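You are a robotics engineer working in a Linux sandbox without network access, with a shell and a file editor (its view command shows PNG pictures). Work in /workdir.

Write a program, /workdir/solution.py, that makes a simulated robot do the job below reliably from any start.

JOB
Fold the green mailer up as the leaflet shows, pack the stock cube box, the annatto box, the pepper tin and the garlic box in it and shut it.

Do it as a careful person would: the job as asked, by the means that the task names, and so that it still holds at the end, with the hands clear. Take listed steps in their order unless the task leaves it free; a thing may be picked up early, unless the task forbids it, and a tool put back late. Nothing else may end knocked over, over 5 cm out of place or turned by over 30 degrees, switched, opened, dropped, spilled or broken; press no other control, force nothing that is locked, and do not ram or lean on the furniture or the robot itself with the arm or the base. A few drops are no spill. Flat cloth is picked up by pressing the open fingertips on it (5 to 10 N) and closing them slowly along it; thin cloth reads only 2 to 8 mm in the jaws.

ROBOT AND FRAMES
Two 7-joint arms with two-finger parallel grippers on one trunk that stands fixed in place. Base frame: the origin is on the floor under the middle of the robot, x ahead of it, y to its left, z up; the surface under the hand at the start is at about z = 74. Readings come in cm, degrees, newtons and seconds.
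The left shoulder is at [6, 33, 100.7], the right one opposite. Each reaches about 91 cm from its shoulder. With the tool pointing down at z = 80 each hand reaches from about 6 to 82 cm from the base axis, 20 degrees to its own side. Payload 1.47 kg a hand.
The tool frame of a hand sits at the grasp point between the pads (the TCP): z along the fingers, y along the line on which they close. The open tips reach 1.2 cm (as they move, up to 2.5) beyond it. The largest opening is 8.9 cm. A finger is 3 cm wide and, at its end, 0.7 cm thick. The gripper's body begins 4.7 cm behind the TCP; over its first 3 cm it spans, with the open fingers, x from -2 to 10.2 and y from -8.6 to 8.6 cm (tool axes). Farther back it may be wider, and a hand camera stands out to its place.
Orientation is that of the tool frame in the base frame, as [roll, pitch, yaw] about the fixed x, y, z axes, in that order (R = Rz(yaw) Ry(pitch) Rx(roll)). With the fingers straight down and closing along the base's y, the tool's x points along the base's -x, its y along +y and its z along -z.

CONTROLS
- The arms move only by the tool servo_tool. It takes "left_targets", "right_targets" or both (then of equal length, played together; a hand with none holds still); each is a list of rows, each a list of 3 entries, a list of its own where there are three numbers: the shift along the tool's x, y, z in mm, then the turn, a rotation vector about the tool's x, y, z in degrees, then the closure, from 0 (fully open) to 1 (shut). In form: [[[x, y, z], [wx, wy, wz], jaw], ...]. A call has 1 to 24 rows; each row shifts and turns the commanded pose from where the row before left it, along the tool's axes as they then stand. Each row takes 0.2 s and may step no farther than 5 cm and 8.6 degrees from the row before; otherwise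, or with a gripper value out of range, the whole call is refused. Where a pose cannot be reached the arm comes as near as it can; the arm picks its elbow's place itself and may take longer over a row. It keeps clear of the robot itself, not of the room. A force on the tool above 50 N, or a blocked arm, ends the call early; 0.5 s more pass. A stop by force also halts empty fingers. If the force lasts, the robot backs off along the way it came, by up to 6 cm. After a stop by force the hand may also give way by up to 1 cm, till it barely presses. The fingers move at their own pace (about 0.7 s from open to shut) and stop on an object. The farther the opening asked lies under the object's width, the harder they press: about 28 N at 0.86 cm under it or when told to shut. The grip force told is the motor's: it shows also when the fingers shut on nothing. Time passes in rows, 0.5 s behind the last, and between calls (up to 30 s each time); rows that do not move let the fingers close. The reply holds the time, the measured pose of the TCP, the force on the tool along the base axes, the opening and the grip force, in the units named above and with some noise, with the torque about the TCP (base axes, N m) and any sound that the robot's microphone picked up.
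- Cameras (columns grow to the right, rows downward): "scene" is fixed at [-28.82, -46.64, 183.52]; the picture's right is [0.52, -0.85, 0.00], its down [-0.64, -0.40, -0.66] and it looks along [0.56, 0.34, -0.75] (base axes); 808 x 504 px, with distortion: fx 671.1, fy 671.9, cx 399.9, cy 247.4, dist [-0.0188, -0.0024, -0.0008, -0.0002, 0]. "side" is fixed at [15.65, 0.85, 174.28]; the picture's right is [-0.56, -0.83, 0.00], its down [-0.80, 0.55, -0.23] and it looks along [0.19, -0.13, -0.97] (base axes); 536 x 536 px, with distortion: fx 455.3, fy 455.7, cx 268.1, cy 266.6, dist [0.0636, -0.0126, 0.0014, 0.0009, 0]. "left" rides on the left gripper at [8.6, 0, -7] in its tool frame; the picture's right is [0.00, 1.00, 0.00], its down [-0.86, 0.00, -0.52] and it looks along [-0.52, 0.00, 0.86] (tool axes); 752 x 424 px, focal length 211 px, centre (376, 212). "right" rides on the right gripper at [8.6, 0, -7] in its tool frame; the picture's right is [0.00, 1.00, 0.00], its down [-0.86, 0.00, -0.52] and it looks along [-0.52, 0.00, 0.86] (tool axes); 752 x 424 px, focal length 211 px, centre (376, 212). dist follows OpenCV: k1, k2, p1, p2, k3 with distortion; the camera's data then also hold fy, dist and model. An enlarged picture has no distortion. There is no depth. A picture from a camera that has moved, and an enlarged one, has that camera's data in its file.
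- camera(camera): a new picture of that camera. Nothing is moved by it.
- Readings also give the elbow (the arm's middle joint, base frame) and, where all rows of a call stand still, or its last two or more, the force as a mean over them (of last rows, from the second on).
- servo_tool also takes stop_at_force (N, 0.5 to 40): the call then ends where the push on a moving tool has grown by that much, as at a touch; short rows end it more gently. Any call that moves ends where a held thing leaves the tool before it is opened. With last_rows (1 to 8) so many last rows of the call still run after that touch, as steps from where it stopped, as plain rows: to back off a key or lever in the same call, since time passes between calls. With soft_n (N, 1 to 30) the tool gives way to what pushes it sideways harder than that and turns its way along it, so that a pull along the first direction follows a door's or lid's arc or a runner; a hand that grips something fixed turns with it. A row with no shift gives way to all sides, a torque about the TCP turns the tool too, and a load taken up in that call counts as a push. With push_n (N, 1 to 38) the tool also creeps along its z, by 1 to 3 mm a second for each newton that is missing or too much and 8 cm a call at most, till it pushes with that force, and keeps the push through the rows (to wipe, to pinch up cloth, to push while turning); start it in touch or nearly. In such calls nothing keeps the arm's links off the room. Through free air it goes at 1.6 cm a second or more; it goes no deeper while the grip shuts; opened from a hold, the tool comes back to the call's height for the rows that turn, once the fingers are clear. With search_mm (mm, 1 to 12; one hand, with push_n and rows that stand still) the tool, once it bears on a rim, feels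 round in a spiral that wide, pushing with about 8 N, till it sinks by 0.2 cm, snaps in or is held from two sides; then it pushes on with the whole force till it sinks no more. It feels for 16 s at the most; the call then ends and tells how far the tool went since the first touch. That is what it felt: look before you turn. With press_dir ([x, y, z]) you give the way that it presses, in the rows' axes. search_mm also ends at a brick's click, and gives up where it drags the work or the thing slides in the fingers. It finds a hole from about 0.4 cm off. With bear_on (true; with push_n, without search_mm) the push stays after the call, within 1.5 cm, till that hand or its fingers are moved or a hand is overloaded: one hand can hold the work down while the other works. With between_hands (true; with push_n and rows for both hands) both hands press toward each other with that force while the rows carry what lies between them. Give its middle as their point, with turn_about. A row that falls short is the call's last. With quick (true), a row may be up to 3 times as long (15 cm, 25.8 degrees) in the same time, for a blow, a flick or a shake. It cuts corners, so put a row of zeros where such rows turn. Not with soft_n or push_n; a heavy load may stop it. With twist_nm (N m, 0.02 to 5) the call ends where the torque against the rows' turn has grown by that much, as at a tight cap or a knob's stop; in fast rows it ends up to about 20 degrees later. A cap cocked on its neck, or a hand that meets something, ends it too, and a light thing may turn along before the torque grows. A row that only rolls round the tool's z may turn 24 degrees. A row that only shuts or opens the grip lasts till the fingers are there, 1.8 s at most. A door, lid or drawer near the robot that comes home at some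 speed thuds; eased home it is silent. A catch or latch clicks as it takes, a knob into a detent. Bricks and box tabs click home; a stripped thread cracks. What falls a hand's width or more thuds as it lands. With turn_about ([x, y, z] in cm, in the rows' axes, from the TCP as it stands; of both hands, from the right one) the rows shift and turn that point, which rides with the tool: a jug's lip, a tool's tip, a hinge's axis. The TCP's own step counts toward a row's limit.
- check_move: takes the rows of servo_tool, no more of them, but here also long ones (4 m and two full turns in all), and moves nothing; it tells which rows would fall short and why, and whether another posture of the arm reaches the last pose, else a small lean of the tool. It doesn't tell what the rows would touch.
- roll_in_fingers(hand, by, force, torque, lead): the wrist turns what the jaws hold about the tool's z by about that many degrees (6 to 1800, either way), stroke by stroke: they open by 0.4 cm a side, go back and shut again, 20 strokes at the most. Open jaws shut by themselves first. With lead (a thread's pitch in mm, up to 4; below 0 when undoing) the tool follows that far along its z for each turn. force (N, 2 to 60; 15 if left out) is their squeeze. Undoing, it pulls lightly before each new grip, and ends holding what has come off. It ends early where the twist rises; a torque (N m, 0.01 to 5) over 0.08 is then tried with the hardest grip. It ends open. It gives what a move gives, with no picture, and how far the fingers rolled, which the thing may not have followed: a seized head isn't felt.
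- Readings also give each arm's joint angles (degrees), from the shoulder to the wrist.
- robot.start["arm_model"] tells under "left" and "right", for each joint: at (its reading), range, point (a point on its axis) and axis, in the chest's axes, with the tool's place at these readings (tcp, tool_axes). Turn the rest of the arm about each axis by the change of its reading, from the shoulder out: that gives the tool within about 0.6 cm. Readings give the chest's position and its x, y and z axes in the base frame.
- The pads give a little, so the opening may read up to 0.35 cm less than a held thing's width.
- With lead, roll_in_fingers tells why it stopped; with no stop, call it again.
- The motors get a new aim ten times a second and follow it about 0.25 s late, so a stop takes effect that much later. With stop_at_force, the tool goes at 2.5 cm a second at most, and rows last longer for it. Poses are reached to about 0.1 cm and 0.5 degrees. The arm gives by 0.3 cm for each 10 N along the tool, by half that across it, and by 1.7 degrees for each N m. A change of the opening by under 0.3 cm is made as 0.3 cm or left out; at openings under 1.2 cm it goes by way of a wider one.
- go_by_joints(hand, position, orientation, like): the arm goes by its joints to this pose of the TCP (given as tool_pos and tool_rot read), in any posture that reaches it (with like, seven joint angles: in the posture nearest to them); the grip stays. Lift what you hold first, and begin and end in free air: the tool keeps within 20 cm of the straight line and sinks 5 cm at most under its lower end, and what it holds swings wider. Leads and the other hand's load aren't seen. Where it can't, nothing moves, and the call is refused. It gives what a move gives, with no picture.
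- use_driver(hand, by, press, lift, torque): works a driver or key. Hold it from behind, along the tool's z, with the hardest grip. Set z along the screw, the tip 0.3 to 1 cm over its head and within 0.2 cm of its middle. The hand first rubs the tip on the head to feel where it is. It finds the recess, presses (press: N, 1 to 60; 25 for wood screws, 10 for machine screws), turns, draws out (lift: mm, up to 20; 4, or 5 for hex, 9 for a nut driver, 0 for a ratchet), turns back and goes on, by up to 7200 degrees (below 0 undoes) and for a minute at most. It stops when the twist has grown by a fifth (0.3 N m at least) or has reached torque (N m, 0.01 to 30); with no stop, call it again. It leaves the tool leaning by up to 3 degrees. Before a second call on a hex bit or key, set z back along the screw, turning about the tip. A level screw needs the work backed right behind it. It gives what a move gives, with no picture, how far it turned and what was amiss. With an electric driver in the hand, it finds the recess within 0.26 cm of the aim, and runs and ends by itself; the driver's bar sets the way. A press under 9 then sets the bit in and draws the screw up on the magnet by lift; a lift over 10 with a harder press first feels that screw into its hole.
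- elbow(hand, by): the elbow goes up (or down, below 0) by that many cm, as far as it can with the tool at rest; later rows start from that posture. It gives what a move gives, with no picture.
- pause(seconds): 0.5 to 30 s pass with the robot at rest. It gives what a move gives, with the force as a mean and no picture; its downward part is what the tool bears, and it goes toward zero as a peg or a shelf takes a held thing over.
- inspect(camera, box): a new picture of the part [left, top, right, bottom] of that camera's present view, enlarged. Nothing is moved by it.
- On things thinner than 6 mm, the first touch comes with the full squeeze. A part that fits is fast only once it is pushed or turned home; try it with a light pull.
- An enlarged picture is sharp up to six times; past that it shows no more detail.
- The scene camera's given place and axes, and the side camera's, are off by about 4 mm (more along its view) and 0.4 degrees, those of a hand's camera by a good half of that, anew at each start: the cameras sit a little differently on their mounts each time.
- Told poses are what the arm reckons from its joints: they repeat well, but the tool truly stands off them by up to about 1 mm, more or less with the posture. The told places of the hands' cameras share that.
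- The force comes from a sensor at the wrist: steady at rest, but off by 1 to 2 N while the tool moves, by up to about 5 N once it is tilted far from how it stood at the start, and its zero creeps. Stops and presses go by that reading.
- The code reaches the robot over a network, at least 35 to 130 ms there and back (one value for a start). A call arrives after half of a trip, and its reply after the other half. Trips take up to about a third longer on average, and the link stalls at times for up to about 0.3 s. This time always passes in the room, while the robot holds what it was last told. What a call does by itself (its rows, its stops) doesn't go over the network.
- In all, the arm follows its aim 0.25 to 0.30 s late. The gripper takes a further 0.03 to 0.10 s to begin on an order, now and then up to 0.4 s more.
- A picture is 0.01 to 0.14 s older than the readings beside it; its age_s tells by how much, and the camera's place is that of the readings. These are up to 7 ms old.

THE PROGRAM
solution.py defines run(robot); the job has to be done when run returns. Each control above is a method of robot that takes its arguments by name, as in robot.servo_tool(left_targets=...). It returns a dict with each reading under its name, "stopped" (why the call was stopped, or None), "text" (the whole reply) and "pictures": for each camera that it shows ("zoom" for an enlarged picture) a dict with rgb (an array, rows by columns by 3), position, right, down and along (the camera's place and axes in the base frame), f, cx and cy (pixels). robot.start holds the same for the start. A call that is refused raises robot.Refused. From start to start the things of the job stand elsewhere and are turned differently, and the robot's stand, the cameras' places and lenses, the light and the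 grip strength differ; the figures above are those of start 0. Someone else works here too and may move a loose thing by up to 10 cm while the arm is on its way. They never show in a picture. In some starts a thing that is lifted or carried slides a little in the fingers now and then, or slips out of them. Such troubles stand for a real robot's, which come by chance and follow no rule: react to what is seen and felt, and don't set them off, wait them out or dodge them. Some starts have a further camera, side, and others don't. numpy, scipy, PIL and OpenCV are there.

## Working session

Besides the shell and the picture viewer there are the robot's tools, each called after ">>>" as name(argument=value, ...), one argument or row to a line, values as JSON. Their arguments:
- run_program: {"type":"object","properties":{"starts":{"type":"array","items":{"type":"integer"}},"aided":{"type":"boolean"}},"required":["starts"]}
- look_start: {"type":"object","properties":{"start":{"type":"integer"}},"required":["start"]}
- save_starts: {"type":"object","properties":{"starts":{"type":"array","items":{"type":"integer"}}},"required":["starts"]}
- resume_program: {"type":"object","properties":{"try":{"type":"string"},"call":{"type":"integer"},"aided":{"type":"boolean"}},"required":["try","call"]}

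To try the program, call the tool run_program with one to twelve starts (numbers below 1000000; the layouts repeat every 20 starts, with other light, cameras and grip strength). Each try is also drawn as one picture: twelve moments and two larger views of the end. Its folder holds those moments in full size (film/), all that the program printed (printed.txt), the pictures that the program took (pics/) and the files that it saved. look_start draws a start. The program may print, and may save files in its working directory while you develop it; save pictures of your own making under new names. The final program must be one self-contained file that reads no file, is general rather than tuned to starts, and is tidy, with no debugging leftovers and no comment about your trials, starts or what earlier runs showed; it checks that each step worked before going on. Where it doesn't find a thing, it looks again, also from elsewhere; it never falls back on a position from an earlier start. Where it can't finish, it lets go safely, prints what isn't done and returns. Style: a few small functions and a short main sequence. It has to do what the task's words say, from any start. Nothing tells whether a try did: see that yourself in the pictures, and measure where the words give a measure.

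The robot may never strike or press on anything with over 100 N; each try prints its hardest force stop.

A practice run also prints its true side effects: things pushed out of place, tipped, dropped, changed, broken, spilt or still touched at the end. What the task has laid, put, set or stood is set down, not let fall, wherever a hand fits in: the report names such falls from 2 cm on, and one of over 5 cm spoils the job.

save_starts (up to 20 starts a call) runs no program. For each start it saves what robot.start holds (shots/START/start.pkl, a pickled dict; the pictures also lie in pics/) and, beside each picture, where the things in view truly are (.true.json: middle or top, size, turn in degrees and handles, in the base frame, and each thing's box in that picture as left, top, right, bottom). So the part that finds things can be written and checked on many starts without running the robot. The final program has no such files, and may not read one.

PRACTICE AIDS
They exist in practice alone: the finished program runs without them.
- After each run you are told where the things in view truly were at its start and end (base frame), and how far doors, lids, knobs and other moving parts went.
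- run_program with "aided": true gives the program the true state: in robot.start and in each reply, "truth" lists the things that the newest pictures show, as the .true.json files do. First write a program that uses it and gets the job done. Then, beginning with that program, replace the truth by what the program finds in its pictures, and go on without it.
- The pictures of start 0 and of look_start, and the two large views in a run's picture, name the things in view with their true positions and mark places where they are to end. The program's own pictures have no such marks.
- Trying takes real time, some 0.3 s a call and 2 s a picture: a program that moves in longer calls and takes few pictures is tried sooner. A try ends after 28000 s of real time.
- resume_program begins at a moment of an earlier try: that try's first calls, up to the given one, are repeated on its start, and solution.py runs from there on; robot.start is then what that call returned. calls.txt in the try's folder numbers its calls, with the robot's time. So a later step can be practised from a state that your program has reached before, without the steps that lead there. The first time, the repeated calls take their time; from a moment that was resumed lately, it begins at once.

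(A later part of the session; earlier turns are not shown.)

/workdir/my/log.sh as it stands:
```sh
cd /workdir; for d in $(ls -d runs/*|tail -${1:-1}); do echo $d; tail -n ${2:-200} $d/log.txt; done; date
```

>>> run_program(
  starts=[17,19],
  aided=true,
)

```text
start 17: the program ran to its end; ended at 38 s after 24 calls; force stops 0; side effects: none; picture: runs/056_start17/film.png
truly, at the start (base frame, cm): green mailer middle [32.2, -1.9, 74.1], turned -57.0 degrees; stock cube box middle [52.8, -37.5, 75.8], turned 63.0 degrees; green mailer inside top [32.6, -1.7, 74.3], turned -57.0 degrees; annatto box middle [46.3, -34.7, 75.8], turned 56.0 degrees; pepper tin middle [40.7, -30.5, 75.8], turned 62.0 degrees; garlic box middle [34.2, -27.7, 75.8], turned 58.0 degrees; seasoning board middle [42.9, -32.2, 75.6], turned 60.0 degrees; green mailer back wall middle [39.2, 2.6, 74.1], turned to -0.0 degrees (shut 90.0, open 0.0); green mailer right back ear middle [45.2, -7.1, 74.1], turned to 0.0 degrees (shut 90.0, open 0.0); green mailer right outer wall middle [38.8, -12.2, 74.1], turned to -0.0 degrees (shut 90.0, open 0.0); green mailer lid middle [46.1, 7.0, 74.1], turned to -0.0 degrees (shut 90.0, open 0.0); green mailer right wall top middle [40.6, -14.9, 74.1], turned to 0.0 degrees (shut 90.0, open 0.0); green mailer right lid wing middle [51.7, -1.7, 74.1], turned to 0.0 degrees (shut 90.0, open 0.0); green mailer right inner wall middle [42.3, -17.6, 74.1], turned to 0.0 degrees (shut 90.0, open 0.0); green mailer front wall middle [25.3, -6.4, 74.1], turned to 0.0 degrees (shut 90.0, open 0.0); green mailer right front ear middle [31.5, -15.9, 74.1], turned to -0.0 degrees (shut 90.0, open 0.0)
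truly, at the end (base frame, cm): green mailer middle [32.2, -1.9, 74.1], turned -57.0 degrees; stock cube box middle [52.8, -37.5, 75.8], turned 63.0 degrees; green mailer inside top [32.6, -1.7, 74.3], turned -57.0 degrees; annatto box middle [46.3, -34.7, 75.8], turned 56.0 degrees; pepper tin middle [40.7, -30.5, 75.8], turned 62.0 degrees; garlic box middle [34.2, -27.7, 75.8], turned 58.0 degrees; green mailer lid middle [46.1, 7.0, 74.1], turned to -0.0 degrees (shut 90.0, open 0.0); seasoning board middle [42.9, -32.2, 75.6], turned 60.0 degrees; green mailer tuck flap middle [52.6, 11.1, 74.1], turned to -0.0 degrees (shut 90.0, open 0.0); green mailer right lid wing middle [51.7, -1.7, 74.1], turned to 0.0 degrees (shut 90.0, open 0.0); green mailer back wall middle [39.2, 2.6, 74.1], turned to -0.0 degrees (shut 90.0, open 0.0); green mailer left lid wing middle [40.6, 15.7, 74.1], turned to 0.0 degrees (shut 90.0, open 0.0); green mailer right back ear middle [45.2, -7.1, 74.1], turned to 0.0 degrees (shut 90.0, open 0.0); green mailer left back ear middle [33.0, 12.1, 74.1], turned to 0.0 degrees (shut 90.0, open 0.0); green mailer right inner wall middle [42.3, -17.6, 74.1], turned to 0.0 degrees (shut 90.0, open 0.0); green mailer right outer wall middle [38.8, -12.2, 74.1], turned to -0.0 degrees (shut 90.0, open 0.0)
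truly, parts that move: green mailer back wall turns from 90 (shut) to 0 (open) degrees: -0 at the start, -0 to -0 on the way, -0 at the end; green mailer right back ear turns from 90 (shut) to 0 (open) degrees: 0 at the start, 0 to 0 on the way, 0 at the end; green mailer right outer wall turns from 90 (shut) to 0 (open) degrees: -0 at the start, -0 to -0 on the way, -0 at the end; green mailer lid turns from 90 (shut) to 0 (open) degrees: -0 at the start, -0 to -0 on the way, -0 at the end; green mailer right wall top turns from 90 (shut) to 0 (open) degrees: 0 at the start, 0 to 0 on the way, 0 at the end; green mailer right lid wing turns from 90 (shut) to 0 (open) degrees: 0 at the start, 0 to 0 on the way, 0 at the end; green mailer right inner wall turns from 90 (shut) to 0 (open) degrees: 0 at the start, 0 to 0 on the way, 0 at the end; green mailer front wall turns from 90 (shut) to 0 (open) degrees: 0 at the start, 0 to 0 on the way, 0 at the end

start 19: the program ran to its end; ended at 38 s after 24 calls; force stops 0; side effects: none; picture: runs/056_start19/film.png
truly, at the start (base frame, cm): green mailer middle [49.9, 24.7, 74.1], turned -103.0 degrees; stock cube box middle [48.7, -20.8, 75.8], turned -68.0 degrees; green mailer inside top [50.3, 24.7, 74.3], turned -103.0 degrees; annatto box middle [55.1, -17.8, 75.8], turned -75.0 degrees; pepper tin middle [61.9, -16.2, 75.8], turned -69.0 degrees; garlic box middle [68.3, -13.2, 75.8], turned -73.0 degrees; green mailer right front ear middle [39.5, 15.4, 74.1], turned to -0.0 degrees (shut 90.0, open 0.0); green mailer right outer wall middle [47.3, 12.8, 74.1], turned to -0.0 degrees (shut 90.0, open 0.0); green mailer right wall top middle [46.6, 9.6, 74.1], turned to 0.0 degrees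 (shut 90.0, open 0.0); green mailer right inner wall middle [45.9, 6.5, 74.1], turned to 0.0 degrees (shut 90.0, open 0.0); green mailer front wall middle [41.9, 26.6, 74.1], turned to 0.0 degrees (shut 90.0, open 0.0); green mailer right back ear middle [55.4, 11.9, 74.1], turned to 0.0 degrees (shut 90.0, open 0.0); seasoning board middle [59.2, -16.8, 75.6], turned -71.0 degrees; green mailer back wall middle [58.1, 22.9, 74.1], turned to -0.0 degrees (shut 90.0, open 0.0); green mailer right lid wing middle [63.8, 11.1, 74.1], turned to 0.0 degrees (shut 90.0, open 0.0); green mailer left front ear middle [44.5, 37.6, 74.1], turned to -0.0 degrees (shut 90.0, open 0.0)
truly, at the end (base frame, cm): green mailer middle [49.9, 24.7, 74.1], turned -103.0 degrees; stock cube box middle [48.7, -20.8, 75.8], turned -68.0 degrees; green mailer inside top [50.3, 24.7, 74.3], turned -103.0 degrees; annatto box middle [55.1, -17.8, 75.8], turned -75.0 degrees; pepper tin middle [61.9, -16.2, 75.8], turned -69.0 degrees; garlic box middle [68.3, -13.2, 75.8], turned -73.0 degrees; green mailer right inner wall middle [45.9, 6.5, 74.1], turned to 0.0 degrees (shut 90.0, open 0.0); green mailer right wall top middle [46.6, 9.6, 74.1], turned to 0.0 degrees (shut 90.0, open 0.0); green mailer right outer wall middle [47.3, 12.8, 74.1], turned to -0.0 degrees (shut 90.0, open 0.0); green mailer right back ear middle [55.4, 11.9, 74.1], turned to 0.0 degrees (shut 90.0, open 0.0); green mailer right front ear middle [39.5, 15.4, 74.1], turned to -0.0 degrees (shut 90.0, open 0.0); green mailer right lid wing middle [63.8, 11.1, 74.1], turned to 0.0 degrees (shut 90.0, open 0.0); green mailer back wall middle [58.1, 22.9, 74.1], turned to -0.0 degrees (shut 90.0, open 0.0); green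 mailer front wall middle [41.9, 26.6, 74.1], turned to 0.0 degrees (shut 90.0, open 0.0); red tea towel middle [55.2, -59.6, 76.2], its own corners [[41.9, -53.4, 75.9], [44.9, -61.5, 74.6], [69.9, -62.7, 74.7], [65.6, -47.9, 74.6]], 38% lying open; seasoning board middle [59.2, -16.8, 75.6], turned -71.0 degrees
truly, parts that move: green mailer right front ear turns from 90 (shut) to 0 (open) degrees: -0 at the start, -0 to -0 on the way, -0 at the end; green mailer right outer wall turns from 90 (shut) to 0 (open) degrees: -0 at the start, -0 to -0 on the way, -0 at the end; green mailer right wall top turns from 90 (shut) to 0 (open) degrees: 0 at the start, 0 to 0 on the way, 0 at the end; green mailer right inner wall turns from 90 (shut) to 0 (open) degrees: 0 at the start, 0 to 0 on the way, 0 at the end; green mailer front wall turns from 90 (shut) to 0 (open) degrees: 0 at the start, 0 to 0 on the way, 0 at the end; green mailer right back ear turns from 90 (shut) to 0 (open) degrees: 0 at the start, 0 to 0 on the way, 0 at the end; green mailer back wall turns from 90 (shut) to 0 (open) degrees: -0 at the start, -0 to -0 on the way, -0 at the end; green mailer right lid wing turns from 90 (shut) to 0 (open) degrees: 0 at the start, 0 to 0 on the way, 0 at the end
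```

```bash
cd /workdir && sh my/log.sh 2
```

```text
runs/056_start17
Traceback (most recent call last):
<run_path>.Failed: the mailer was not found
 [array([ 47.,   4., -14., 102.,   1.,  74., 154.]), array([ -4., -11.,   0., 118.,   0.,  73., 155.])]
  fail
runs/056_start19
Traceback (most recent call last):
<run_path>.Failed: the mailer was not found
 [array([ 46.,   4., -14., 102.,   1.,  74., 154.]), array([ -4., -11.,   0., 118.,   0.,  73., 155.])]
  fail M [ 5.  10.3  0.1] -50 
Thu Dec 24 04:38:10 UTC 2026
```

```bash
cd /workdir && ls my runs | head -100 && wc -l my/p*.py
```

```text
my:
blank.png
col.py
e1.py
e10.py
e11.py
e12.py
e13.py
e2.py
e3.py
e4.py
e5.py
e6.py
e7.py
e8.py
e9.py
fit0.py
from.sh
grip.py
ik.pkl
kin.py
lay.py
lib0.py
log.sh
m.png
m1.py
m1_055.py
m2.py
m3.py
mk.sh
mock.py
mont.py
p15_card.py
p1_rig.py
p1_rig_055.py
p2_see.py
p2_truth.py
p2_truth_055.py
p3_fold.py
p3_fold_055.py
p4_pack.py
p5_main.py
p9_dev.py
rect.py
scenes0.png
scenes1.png
t.py

runs:
002_start3
003_start3
004_start3
005_start3
006_start3
007_start3
008_start3
009_start3
010_start3
011_start3
012_start3
013_start3
014_start3
015_start15
016_start15
017_start15
018_start15
019_start3
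020_start3
021_start3
022_start3
023_start3
024_start3
025_start3
026_start3
027_start3
028_start15
029_start15
030_start15
031_start0
032_start0
033_start0
034_start0
035_start0
036_start0
037_start0
038_start0
039_start0
040_start0
041_start0
042_start0
043_start0
044_start0
045_start0
046_start0
047_start0
048_start0
049_start0
050_start0
051_start0
052_start0
   56 my/p15_card.py
  186 my/p1_rig.py
  169 my/p1_rig_055.py
  221 my/p2_see.py
   53 my/p2_truth.py
   53 my/p2_truth_055.py
  354 my/p3_fold.py
  341 my/p3_fold_055.py
   59 my/p4_pack.py
   55 my/p5_main.py
   74 my/p9_dev.py
 1621 total
```

```bash
cd /workdir && cat my/p1_rig.py my/p15_card.py
```

```text
"""Fold the green mailer, pack the four seasonings in it and shut it.

Lengths are in cm, angles in degrees, forces in newtons. The mailer's frame lies on the table under the
middle of its floor: u points to the lid, v to the left, h up.
"""
import re

import cv2
import numpy as np
from scipy.spatial.transform import Rotation

U, V, UP = np.eye(3)
LEFT, RIGHT = 1, -1
NAME = {LEFT: "left", RIGHT: "right"}
STAY = (None, None, None)
HALF = 0.15  # half of the card's thickness
SPAN = 8.88  # the largest opening of the jaws
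TABLE = 74
ALOFT = TABLE + 29  # the hands clear the standing lid at this height


class Failed(Exception):
    """A step did not work."""


def turn(axis, angle):
    return Rotation.from_rotvec(np.asarray(axis) * angle, degrees=True).as_matrix()


def wrap(angle, period=360):
    return (angle + period / 2) % period - period / 2


def heading(vector):
    return np.degrees(np.arctan2(vector[1], vector[0]))


def tool(camera, lean_u=0, lean_v=0):
    """Axes of a tool that points down, by the heading of its camera and the lean of its top."""
    return turn(U, -lean_v) @ turn(V, lean_u) @ turn(UP, camera) @ np.diag([1.0, -1, -1])


def tip(width=0, finger=0):
    """The end of the fingers in the tool's frame: their middle, or the pad of finger +1 or -1."""
    reach = np.interp(width, [0, 1.3, 2.7, 4.4, 5.8, 7.1, 8, SPAN], [2.47, 2.54, 2.53, 2.38, 2.16, 1.85, 1.57, 1.22])
    return np.array([0, finger * width / 2, reach])


def moved(pose, by):
    return pose[0] + by, *pose[1:]


def drawn_back(pose, by):
    return moved(pose, -by * pose[1][:, 2])


def aloft(pose):
    return moved(pose, max(ALOFT - pose[0][2], 0) * UP)


def between(start, end, step):
    """Poses (position, axes, opening) that lead from one pose to another, a row apart."""
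    spin = Rotation.from_matrix(start[1].T @ end[1]).as_rotvec(degrees=True)
    rows = int(max(np.linalg.norm(end[0] - start[0]) / step, np.linalg.norm(spin) / 8)) + 1
    return [(start[0] + (end[0] - start[0]) * t, start[1] @ turn(spin, t), start[2] + (end[2] - start[2]) * t)
            for t in np.linspace(0, 1, rows + 1)[1:]]


class Arms:
    """Moves the hands through poses in the base frame, and keeps track of what they were last told."""

    def __init__(self, robot):
        self.robot, self.reply, self.clicks = robot, robot.start, 0
        chest = np.array(robot.start["chest position"])
        self.shoulder = {s: chest + robot.start["arm_model"][NAME[s]]["point"][0] for s in NAME}
        self.aim = {s: (*self.pose(s), float(self.read(s, "gripper_width"))) for s in NAME}
        self.zero = {s: np.zeros(3) for s in NAME}
        self.holds = {}  # the way in which a hand holds the mailer

    def read(self, side, what):
        return np.array(self.reply[f"{NAME[side]}_{what}"])

    def pose(self, side):
        axes = Rotation.from_euler("xyz", self.read(side, "tool_rot"), degrees=True).as_matrix()
        return self.read(side, "tool_pos"), axes

    def sync(self):
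        self.aim = {s: (*self.pose(s), self.aim[s][2]) for s in NAME}

    def rows(self, side, poses):
        return [[(a[1].T @ (b[0] - a[0]) * 10).tolist(),
                 Rotation.from_matrix(a[1].T @ b[1]).as_rotvec(degrees=True).tolist(),
                 float(np.clip(1 - b[2] / SPAN, 0, 1))] for a, b in zip([self.aim[side]] + poses, poses)]

    def play(self, paths, step=4.5, **options):
        """Runs each hand through its poses; None keeps a part of a pose. False if a touch ended the move."""
        poses = {}
        for side, path in paths.items():
            poses[side], last = [], self.aim[side]
            for pose in path:
                pose = tuple(old if new is None else new for old, new in zip(last, pose))
                poses[side] += between(last, pose, step)
                last = pose
        count = max(map(len, poses.values()))
        poses = {s: p + p[-1:] * (count - len(p)) for s, p in poses.items()}
        for first in range(0, count, 24):
            part = {s: p[first:first + 24] for s, p in poses.items()}
            self.reply = self.robot.servo_tool(**{f"{NAME[s]}_targets": self.rows(s, part[s]) for s in part}, **options)
            self.aim.update({s: p[-1] for s, p in part.items()})
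            self.clicks += self.reply["text"].count("click")
            stopped = self.reply["stopped"]
            if stopped:
                wanted = self.aim
                self.sync()
                if "held thing" in stopped:
                    done = first + int((re.findall(r"row (\d+)", stopped) or [1])[0]) - 1
                    return self.play({s: poses[s][done:] if s in poses else [wanted[s]] for s in NAME}, **options)
                if "as was asked" in stopped:
                    return False
                raise Failed(stopped)
            for side in part:
                if f"{NAME[side]} hand out of reach" in self.reply["text"]:
                    self.catch_up(side)
        return True

    def catch_up(self, side):
        """Brings a hand that fell short on its way to where it should have ended, if need be with another elbow."""
        goal = self.aim[side]
        for by in (0, -3, 6):
            print('  SHORT',by,re.search(r".*out of reach.*", self.reply["text"])[0][55:200],self.read(side,'joint angles').round())#DEV
            if by:
                self.reply = self.robot.elbow(hand=NAME[side], by=by)
            self.aim[side] = (*self.pose(side), goal[2])
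            rows = self.rows(side, between(self.aim[side], goal, 1))
            self.reply = self.robot.servo_tool(**{f"{NAME[side]}_targets": rows[:24]})
            if "out of reach" not in self.reply["text"] and len(rows) <= 24:
                self.aim[side] = goal
                return
        self.aim[side] = (*self.pose(side), goal[2])
        if np.linalg.norm(goal[0] - self.aim[side][0]) > 0.6:
            raise Failed(f"the {NAME[side]} hand cannot reach")

    def go(self, side, *path, **options):
        return self.play({side: path}, **options)

    def shift(self, side, by, width=None, rest=0, **options):
        return self.go(side, (self.aim[side][0] + by, None, width), *[STAY] * rest, **options)

    def rise(self, side):
        self.go(side, aloft(self.aim[side]))

    def fly(self, side, goal):
        """Goes over everything to a pose, and down to it with care."""
        self.rise(side)
        self.swing(side, aloft(goal))
        self.go(side, (None, None, goal[2]), moved(goal, min(7, self.aim[side][0][2] - goal[0][2]) * UP))
        if not self.go(side, goal, step=0.5, stop_at_force=7):
            raise Failed("the hand met something on its way down")
        self.go(side, STAY, STAY)
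        self.zero[side] = self.read(side, "contact_force")

    def excess(self, side, force):
        """By how much the force on the hand, since its last flight, is over the one given."""
        return self.read(side, "contact_force") - self.zero[side] - force

    def bear(self, side, force, tries=4):
        """Moves a hand that touches something until it feels the given force."""
        for _ in range(tries):
            excess = self.excess(side, force)
            if np.linalg.norm(excess) < 0.14 * np.linalg.norm(force):
                break
            self.shift(side, excess * [0.045, 0.045, 0.035], rest=2, step=0.3)

    def wait(self, seconds):
        self.reply = self.robot.pause(seconds=seconds)

    def swing(self, side, goal):
        """Goes to a pose by the joints, which leaves the elbow up and the wrist unwound."""
        bearing = heading(goal[0] - 24 * goal[1][:, 2] - self.shoulder[side])
        like = [-side * bearing, -10, 0, 120, 0, 70, max(wrap(side * (heading(goal[1][:, 0]) - bearing) + 22) - 22, -170)]
        self.reply = self.robot.go_by_joints(
            hand=NAME[side], position=goal[0].tolist(), like=[float(q) for q in like],
            orientation=Rotation.from_matrix(goal[1]).as_euler("xyz", degrees=True).tolist())
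        self.aim[side] = (*self.pose(side), self.aim[side][2])


class Crease:
    """A crease in the mailer's frame: a point on it, the way its flap runs when flat, and the way it folds."""

    def __init__(self, point, flat, fold=UP):
        self.point, self.flat, self.fold = np.array(point, float), flat, fold
        self.axis = np.cross(flat, fold)

    def along(self, angle):
        return turn(self.axis, angle) @ self.flat

    def at(self, angle, radius, behind=0):
        return self.point + radius * self.along(angle) - behind * self.along(angle + 90)


def die_cut():
    """The flat blank: each panel's parent, crease and outline."""
    def panel(parent, way, outline, mirror=None):
        outline = np.array(outline, float)
        if mirror:
            outline = np.r_[outline, outline[::-1] * mirror]
        outline = np.c_[outline, np.full(len(outline), HALF)]
        return parent, Crease(outline[0], way), outline

    panels = {
        "floor": panel(None, U, [(-5.4, 9.33), (5.4, 9.33)], (1, -1)),
        "front": panel("floor", -U, [(-5.4, 9), (-11.17, 9), (-11.17, 1.05), (-10.4, 0.72), (-10.12, 0.1)], (1, -1)),
        "back": panel("floor", U, [(5.4, 9), (11.21, 9)], (1, -1)),
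        "lid": panel("back", U, [(11.21, 8.21), (21.66, 8.21)], (1, -1)),
        "tuck": panel("lid", U, [(21.66, 7.7), (24.45, 7.7), (25.6, 7.4), (26.45, 6.55), (26.75, 5.4)], (1, -1))}
    for side in NAME:
        def beside(parent, outline, mirror=None, end=1):
            return panel(parent, side * V, np.array(outline) * [end, side], mirror)

        for wall, end in (("front", -1), ("back", 1)):
            panels[f"{wall} ear", side] = beside(wall, [(5.7, 9), (5.7, 13.6), (6.05, 13.95), (9.4, 13.95),
                                                        (10.8, 11.5), (10.95, 9)], end=end)
        panels["outer", side] = beside("floor", [(5.52, 9.33), (5.52, 15.12)], (-1, 1))
        panels["top", side] = beside(("outer", side), [(5.13, 15.12), (5.13, 15.83)], (-1, 1))
        panels["inner", side] = beside(("top", side), [(5.1, 15.83), (4.8, 21.37)], (-1, 1))
        panels["wing", side] = beside("lid", [(11.45, 8.21), (12.1, 9.9), (13.8, 11.8), (15.85, 13.05),
                                              (19.2, 13.05), (20.9, 8.21)])
    return panels


PANELS = die_cut()


def folded(angles):
    """The rotation and shift that take each panel from the flat blank to its place."""
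    frames = {None: (np.eye(3), np.zeros(3))}
    for name, (parent, crease, _) in PANELS.items():
        spin, (axes, shift) = turn(crease.axis, angles.get(name, 0)), frames[parent]
        frames[name] = axes @ spin, shift + axes @ (crease.point - spin @ crease.point)
    return frames
```

```bash
cd /workdir && cat my/p2_see.py
```

```text
def rim(outline, spacing):
    """Points along a flat outline, and the outward direction at each."""
    points, ways = [], []
    for a, b in zip(outline, np.roll(outline, -1, 0)):
        length = np.linalg.norm(b - a)
        way, count = np.cross(b - a, UP) / length, round(length / spacing)
        points += [a + (b - a) * (k + 0.5) / count for k in range(count)]
        ways += [way * np.sign(way @ (a - outline.mean(0)))] * count
    return np.array(points), np.array(ways)


RIMS = {name: rim(outline, 0.8) for name, (_, _, outline) in PANELS.items()}
PLACE = {"x": 3, "y": 3, "heading": 10}  # how far a fit may expect each to be off


class Mailer:
    """What is known of the mailer: its place, the angles of its creases and the errors of the cameras' mounts."""

    def __init__(self):
        self.state = dict.fromkeys([*PLACE, *PANELS], 0.0)
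        self.loose, self.hoped = [], {}  # the panels that may have moved, and the angles that a step aims at

    @property
    def place(self):
        return np.array([self.state["x"], self.state["y"], TABLE])

    @property
    def axes(self):
        return turn(UP, self.state["heading"])

    def pose(self, point, axes, width=0, at=None):
        """The hand's pose in the base frame, with its tip or another of its points at a point of the mailer."""
        axes = self.axes @ axes
        return self.place + self.axes @ point - axes @ (tip(width) if at is None else at), axes, width

    def expect(self, angles):
        self.hoped = angles
        self.loose = [name for name in PANELS if name in angles or name in self.loose]

    def settle(self, angles):
        self.state.update(angles)
        self.loose = [name for name in self.loose if name not in angles]


class View:
    """A picture, with how green each of its pixels is."""

    def __init__(self, camera, picture):
        self.camera, self.picture = camera, picture
        self.rgb = cv2.GaussianBlur(picture["rgb"].astype(np.float32), (0, 0), 0.7)
        red, green, blue = cv2.split(self.rgb)
        self.excess = green - np.maximum(red, blue)
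        self.green = np.clip(self.excess / (green + 10) / 0.2 - 0.15, 0, 1)

    def lens(self, state):
        error = np.array([state.get((self.camera, k), 0) for k in range(6)])
        axes = np.array([self.picture[way] for way in ("right", "down", "along")]).T
        return self.picture["position"] + axes @ error[:3], axes @ turn(error[3:], 1)

    def pixels(self, points, state):
        place, axes = self.lens(state)
        rays = (points - place) @ axes
        middle = [self.picture["cx"] - 0.5, self.picture["cy"] - 0.5]
        return self.picture["f"] * rays[..., :2] / np.maximum(rays[..., 2:], 0.1) + middle


def sample(image, pixels):
    return cv2.remap(image, pixels.astype(np.float32), None, cv2.INTER_LINEAR, borderMode=cv2.BORDER_REPLICATE)


def edges(state, view, with_sight=True):
    """Where the rims of the faces turned to a camera lie in its picture, their outward ways, and which are in sight."""
    frames, spin, place = folded(state), turn(UP, state["heading"]), np.array([state["x"], state["y"], TABLE])
    eye = (view.lens(state)[0] - place) @ spin
    points, ways, sight = [], [], []
    for name, (flat, out) in RIMS.items():
        (axes, shift), crease = frames[name], PANELS[name][1]
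        facing = np.sign((eye - shift) @ axes[:, 2] - HALF)
        points.append((flat + facing * HALF * UP) @ axes.T + shift)
        ways.append(out @ axes.T)
        sight.append(((flat - crease.point) @ crease.flat > 0.01) | (state[name] > 30))
    points, ways, sight = map(np.concatenate, (points, ways, sight))
    pixels = view.pixels(points @ spin.T + place, state)
    if not with_sight:
        return pixels
    normals = np.concatenate([[frames[name][0][:, 2]] * len(RIMS[name][0]) for name in RIMS])
    out, along = (view.pixels((points + 0.05 * way) @ spin.T + place, state) - pixels
                  for way in (ways, np.cross(ways, normals)))
    across = along[:, ::-1] * [1, -1] / (np.linalg.norm(along, axis=1, keepdims=True) + 1e-9)
    for name, (_, _, outline) in PANELS.items():
        axes, shift = frames[name]
        start, ends = (eye - shift) @ axes - HALF * UP, (points - shift) @ axes - HALF * UP
        through = start + (ends - start) * (start[2] / (start[2] - ends[:, 2:] + 1e-9))
        inside = ((through > outline.min(0)) & (through < outline.max(0)))[:, :2].all(1)
        sight &= ~(inside & (start[2] * ends[:, 2] < 0))
    sight &= ((pixels > 0) & (pixels < view.green.shape[::-1])).all(1)
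    return pixels, across * np.sign((across * out).sum(1, keepdims=True)), sight


def match(state, view, reach):
    """For each point of the rims: how far out the green ends in a picture, how clearly, and whether it is missing."""
    pixels, out, sight = edges(state, view)
    offsets = np.arange(-reach - 2, reach + 2.1, 0.5)
    lines = pixels[:, None] + offsets[:, None] * out[:, None]
    green, excess = sample(view.green, lines), np.maximum(sample(view.excess, lines), 0)
    drop = (green[:, 1:-7] - green[:, 7:-1]) * (1 - (offsets[4:-4] / (reach + 1)) ** 2)
    best = drop.argmax(1)[:, None] + np.arange(1, 7)
    slope = np.take_along_axis(np.maximum(excess[:, :-1] - excess[:, 1:], 1e-6), best, 1) ** 2
    offset = ((offsets[best] + 0.25) * slope).sum(1) / slope.sum(1)
    return pixels + offset[:, None] * out, out, np.clip(drop.max(1) - 0.25, 0, 1) * sight, (1 - green.max(1)) * sight


def merit(state, views, reach=3):
    return sum(clear.sum() - 0.5 * missing.sum() for *_, clear, missing in (match(state, v, reach) for v in views))


def refine(state, views, spreads):
    """Fits the named values to the edges in the pictures by robust least squares."""
    first, spread = np.array([state.get(key, 0) for key in spreads]), np.array(list(spreads.values()))
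    values = first.astype(float)
    for reach in (6, 4, 3, 2, 2):
        state = {**state, **dict(zip(spreads, values))}
        rows, misses = [np.diag(1 / spread)], [(first - values) / spread]
        for view in views:
            found, out, clear, _ = match(state, view, reach)
            pixels = edges(state, view, False)
            miss = ((found - pixels) * out).sum(1)
            weight = clear / np.hypot(1, 3 * miss / reach)
            moves = [edges({**state, key: state[key] + 0.01}, view, False) - pixels for key in spreads]
            rows.append(((moves * out).sum(2) * 100 * weight).T)
            misses.append(miss * weight)
        values += np.linalg.lstsq(np.concatenate(rows), np.concatenate(misses), rcond=None)[0]
    return {**state, **dict(zip(spreads, values))}


def search(state, maps, inside, outside, span, swing, step):
    """The place near a given one where some points fall on a colour and others beside it, and how well they do."""
    grid = np.arange(-span, span + step / 2, step)
    places = np.array([(state["x"] + x, state["y"] + y, TABLE) for x in grid for y in grid])
    pace = np.degrees(step / np.linalg.norm(inside[:, :2], axis=1).mean())
    best = -1, state
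    for angle in state["heading"] + pace * np.arange(-(swing // pace), swing // pace + 1):
        on, off = (np.mean([sample(colour, view.pixels(places[:, None] + points @ turn(UP, angle).T, state)).mean(1)
                            for view, colour in maps], 0) for points in (inside, outside))
        k = np.argmax(on - off)
        if on[k] - off[k] > best[0]:
            best = on[k] - off[k], {**state, "x": places[k, 0], "y": places[k, 1], "heading": wrap(angle)}
    return best


def relocate(state, views, span, swing):
    """Looks for the mailer, folded as it is, round about its last place."""
    frames = folded(state)
    for step in (2, 0.5):
        inside, outside = (np.concatenate([(flat + by * out)[::4] @ frames[name][0].T + frames[name][1]
                                           for name, (flat, out) in RIMS.items()]) for by in (-0.6 * step, 0.6 * step))
        state = search(state, [(view, view.green) for view in views], inside, outside, span, swing, step)[1]
        span, swing = 2, 10
    return state


def survey(state, views, panels):
    """Finds the angles of the given panels, then the mailer's exact place."""
    for name in panels:
        step = 2.5 if name in ("back", "lid") else 6
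        state = max(({**state, name: angle} for angle in [state[name], *np.arange(-24, 121, step)]),
                    key=lambda guess: merit(guess, views, 4) - 0.01 * abs(guess[name] - state[name]))
    return refine(state, views, {**PLACE, **dict.fromkeys(panels, 10)})


def park(arms, side, place):
    """Lifts a hand to its own side of a place, from where its camera sees it."""
    place = np.r_[place[:2] + [2, 21 * side], ALOFT]
    if np.linalg.norm(arms.aim[side][0] - place) > 2:
        arms.rise(side)
        arms.swing(side, (place, tool(heading(place - arms.shoulder[side]) + 155 * side)))
    arms.go(side, (None, None, 0), STAY)


def snap(arms, camera):
    return View(camera, arms.robot.camera(camera=camera)["pictures"][camera])


def look(arms, box):
    """Measures the mailer anew with the cameras of the hands that are free."""
    free = [side for side in NAME if side not in arms.holds]
    for side in free:
        park(arms, side, box.place)
    measure(box, [snap(arms, NAME[side]) for side in free])


def measure(box, views):
    guesses = [{**box.state, **box.hoped}] + [box.state] * bool(box.hoped)
    guesses += [relocate(guess, views, 12, 40) for guess in guesses]
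    box.state = max((survey(guess, views, box.loose) for guess in guesses), key=lambda state: merit(state, views))
    box.hoped = {}


def find_mailer(arms, box):
    """Finds the flat blank, and learns from it how the hand cameras sit on their mounts."""
    for middle in ((36, 8), (46, 20), (46, -15)):
        for side in (LEFT, RIGHT)[::1 if middle[1] > 0 else -1]:
            park(arms, side, np.array(middle))
        views = [snap(arms, camera) for camera in NAME.values()]
        box.state = refine(relocate({**box.state, "x": 44, "y": middle[1]}, views, 30, 180), views, PLACE)
        if merit(box.state, views) > 120:
            break
    else:
        raise Failed("the mailer was not found")
    for side in NAME:
        for u, v, h, camera in ((4, 16, 24, -70), (-6, 4, 20, 120)):
            park(arms, -side, box.place)
            arms.rise(side)
            arms.swing(side, box.pose([u, v * side, h], tool(camera * side)))
            arms.go(side, STAY)
            views.append(snap(arms, NAME[side]))
    mounts = {(camera, k): 0.25 for camera in NAME.values() for k in range(6)}
    box.state = refine(box.state, views, {**PLACE, **mounts})
    box.home = box.place
```

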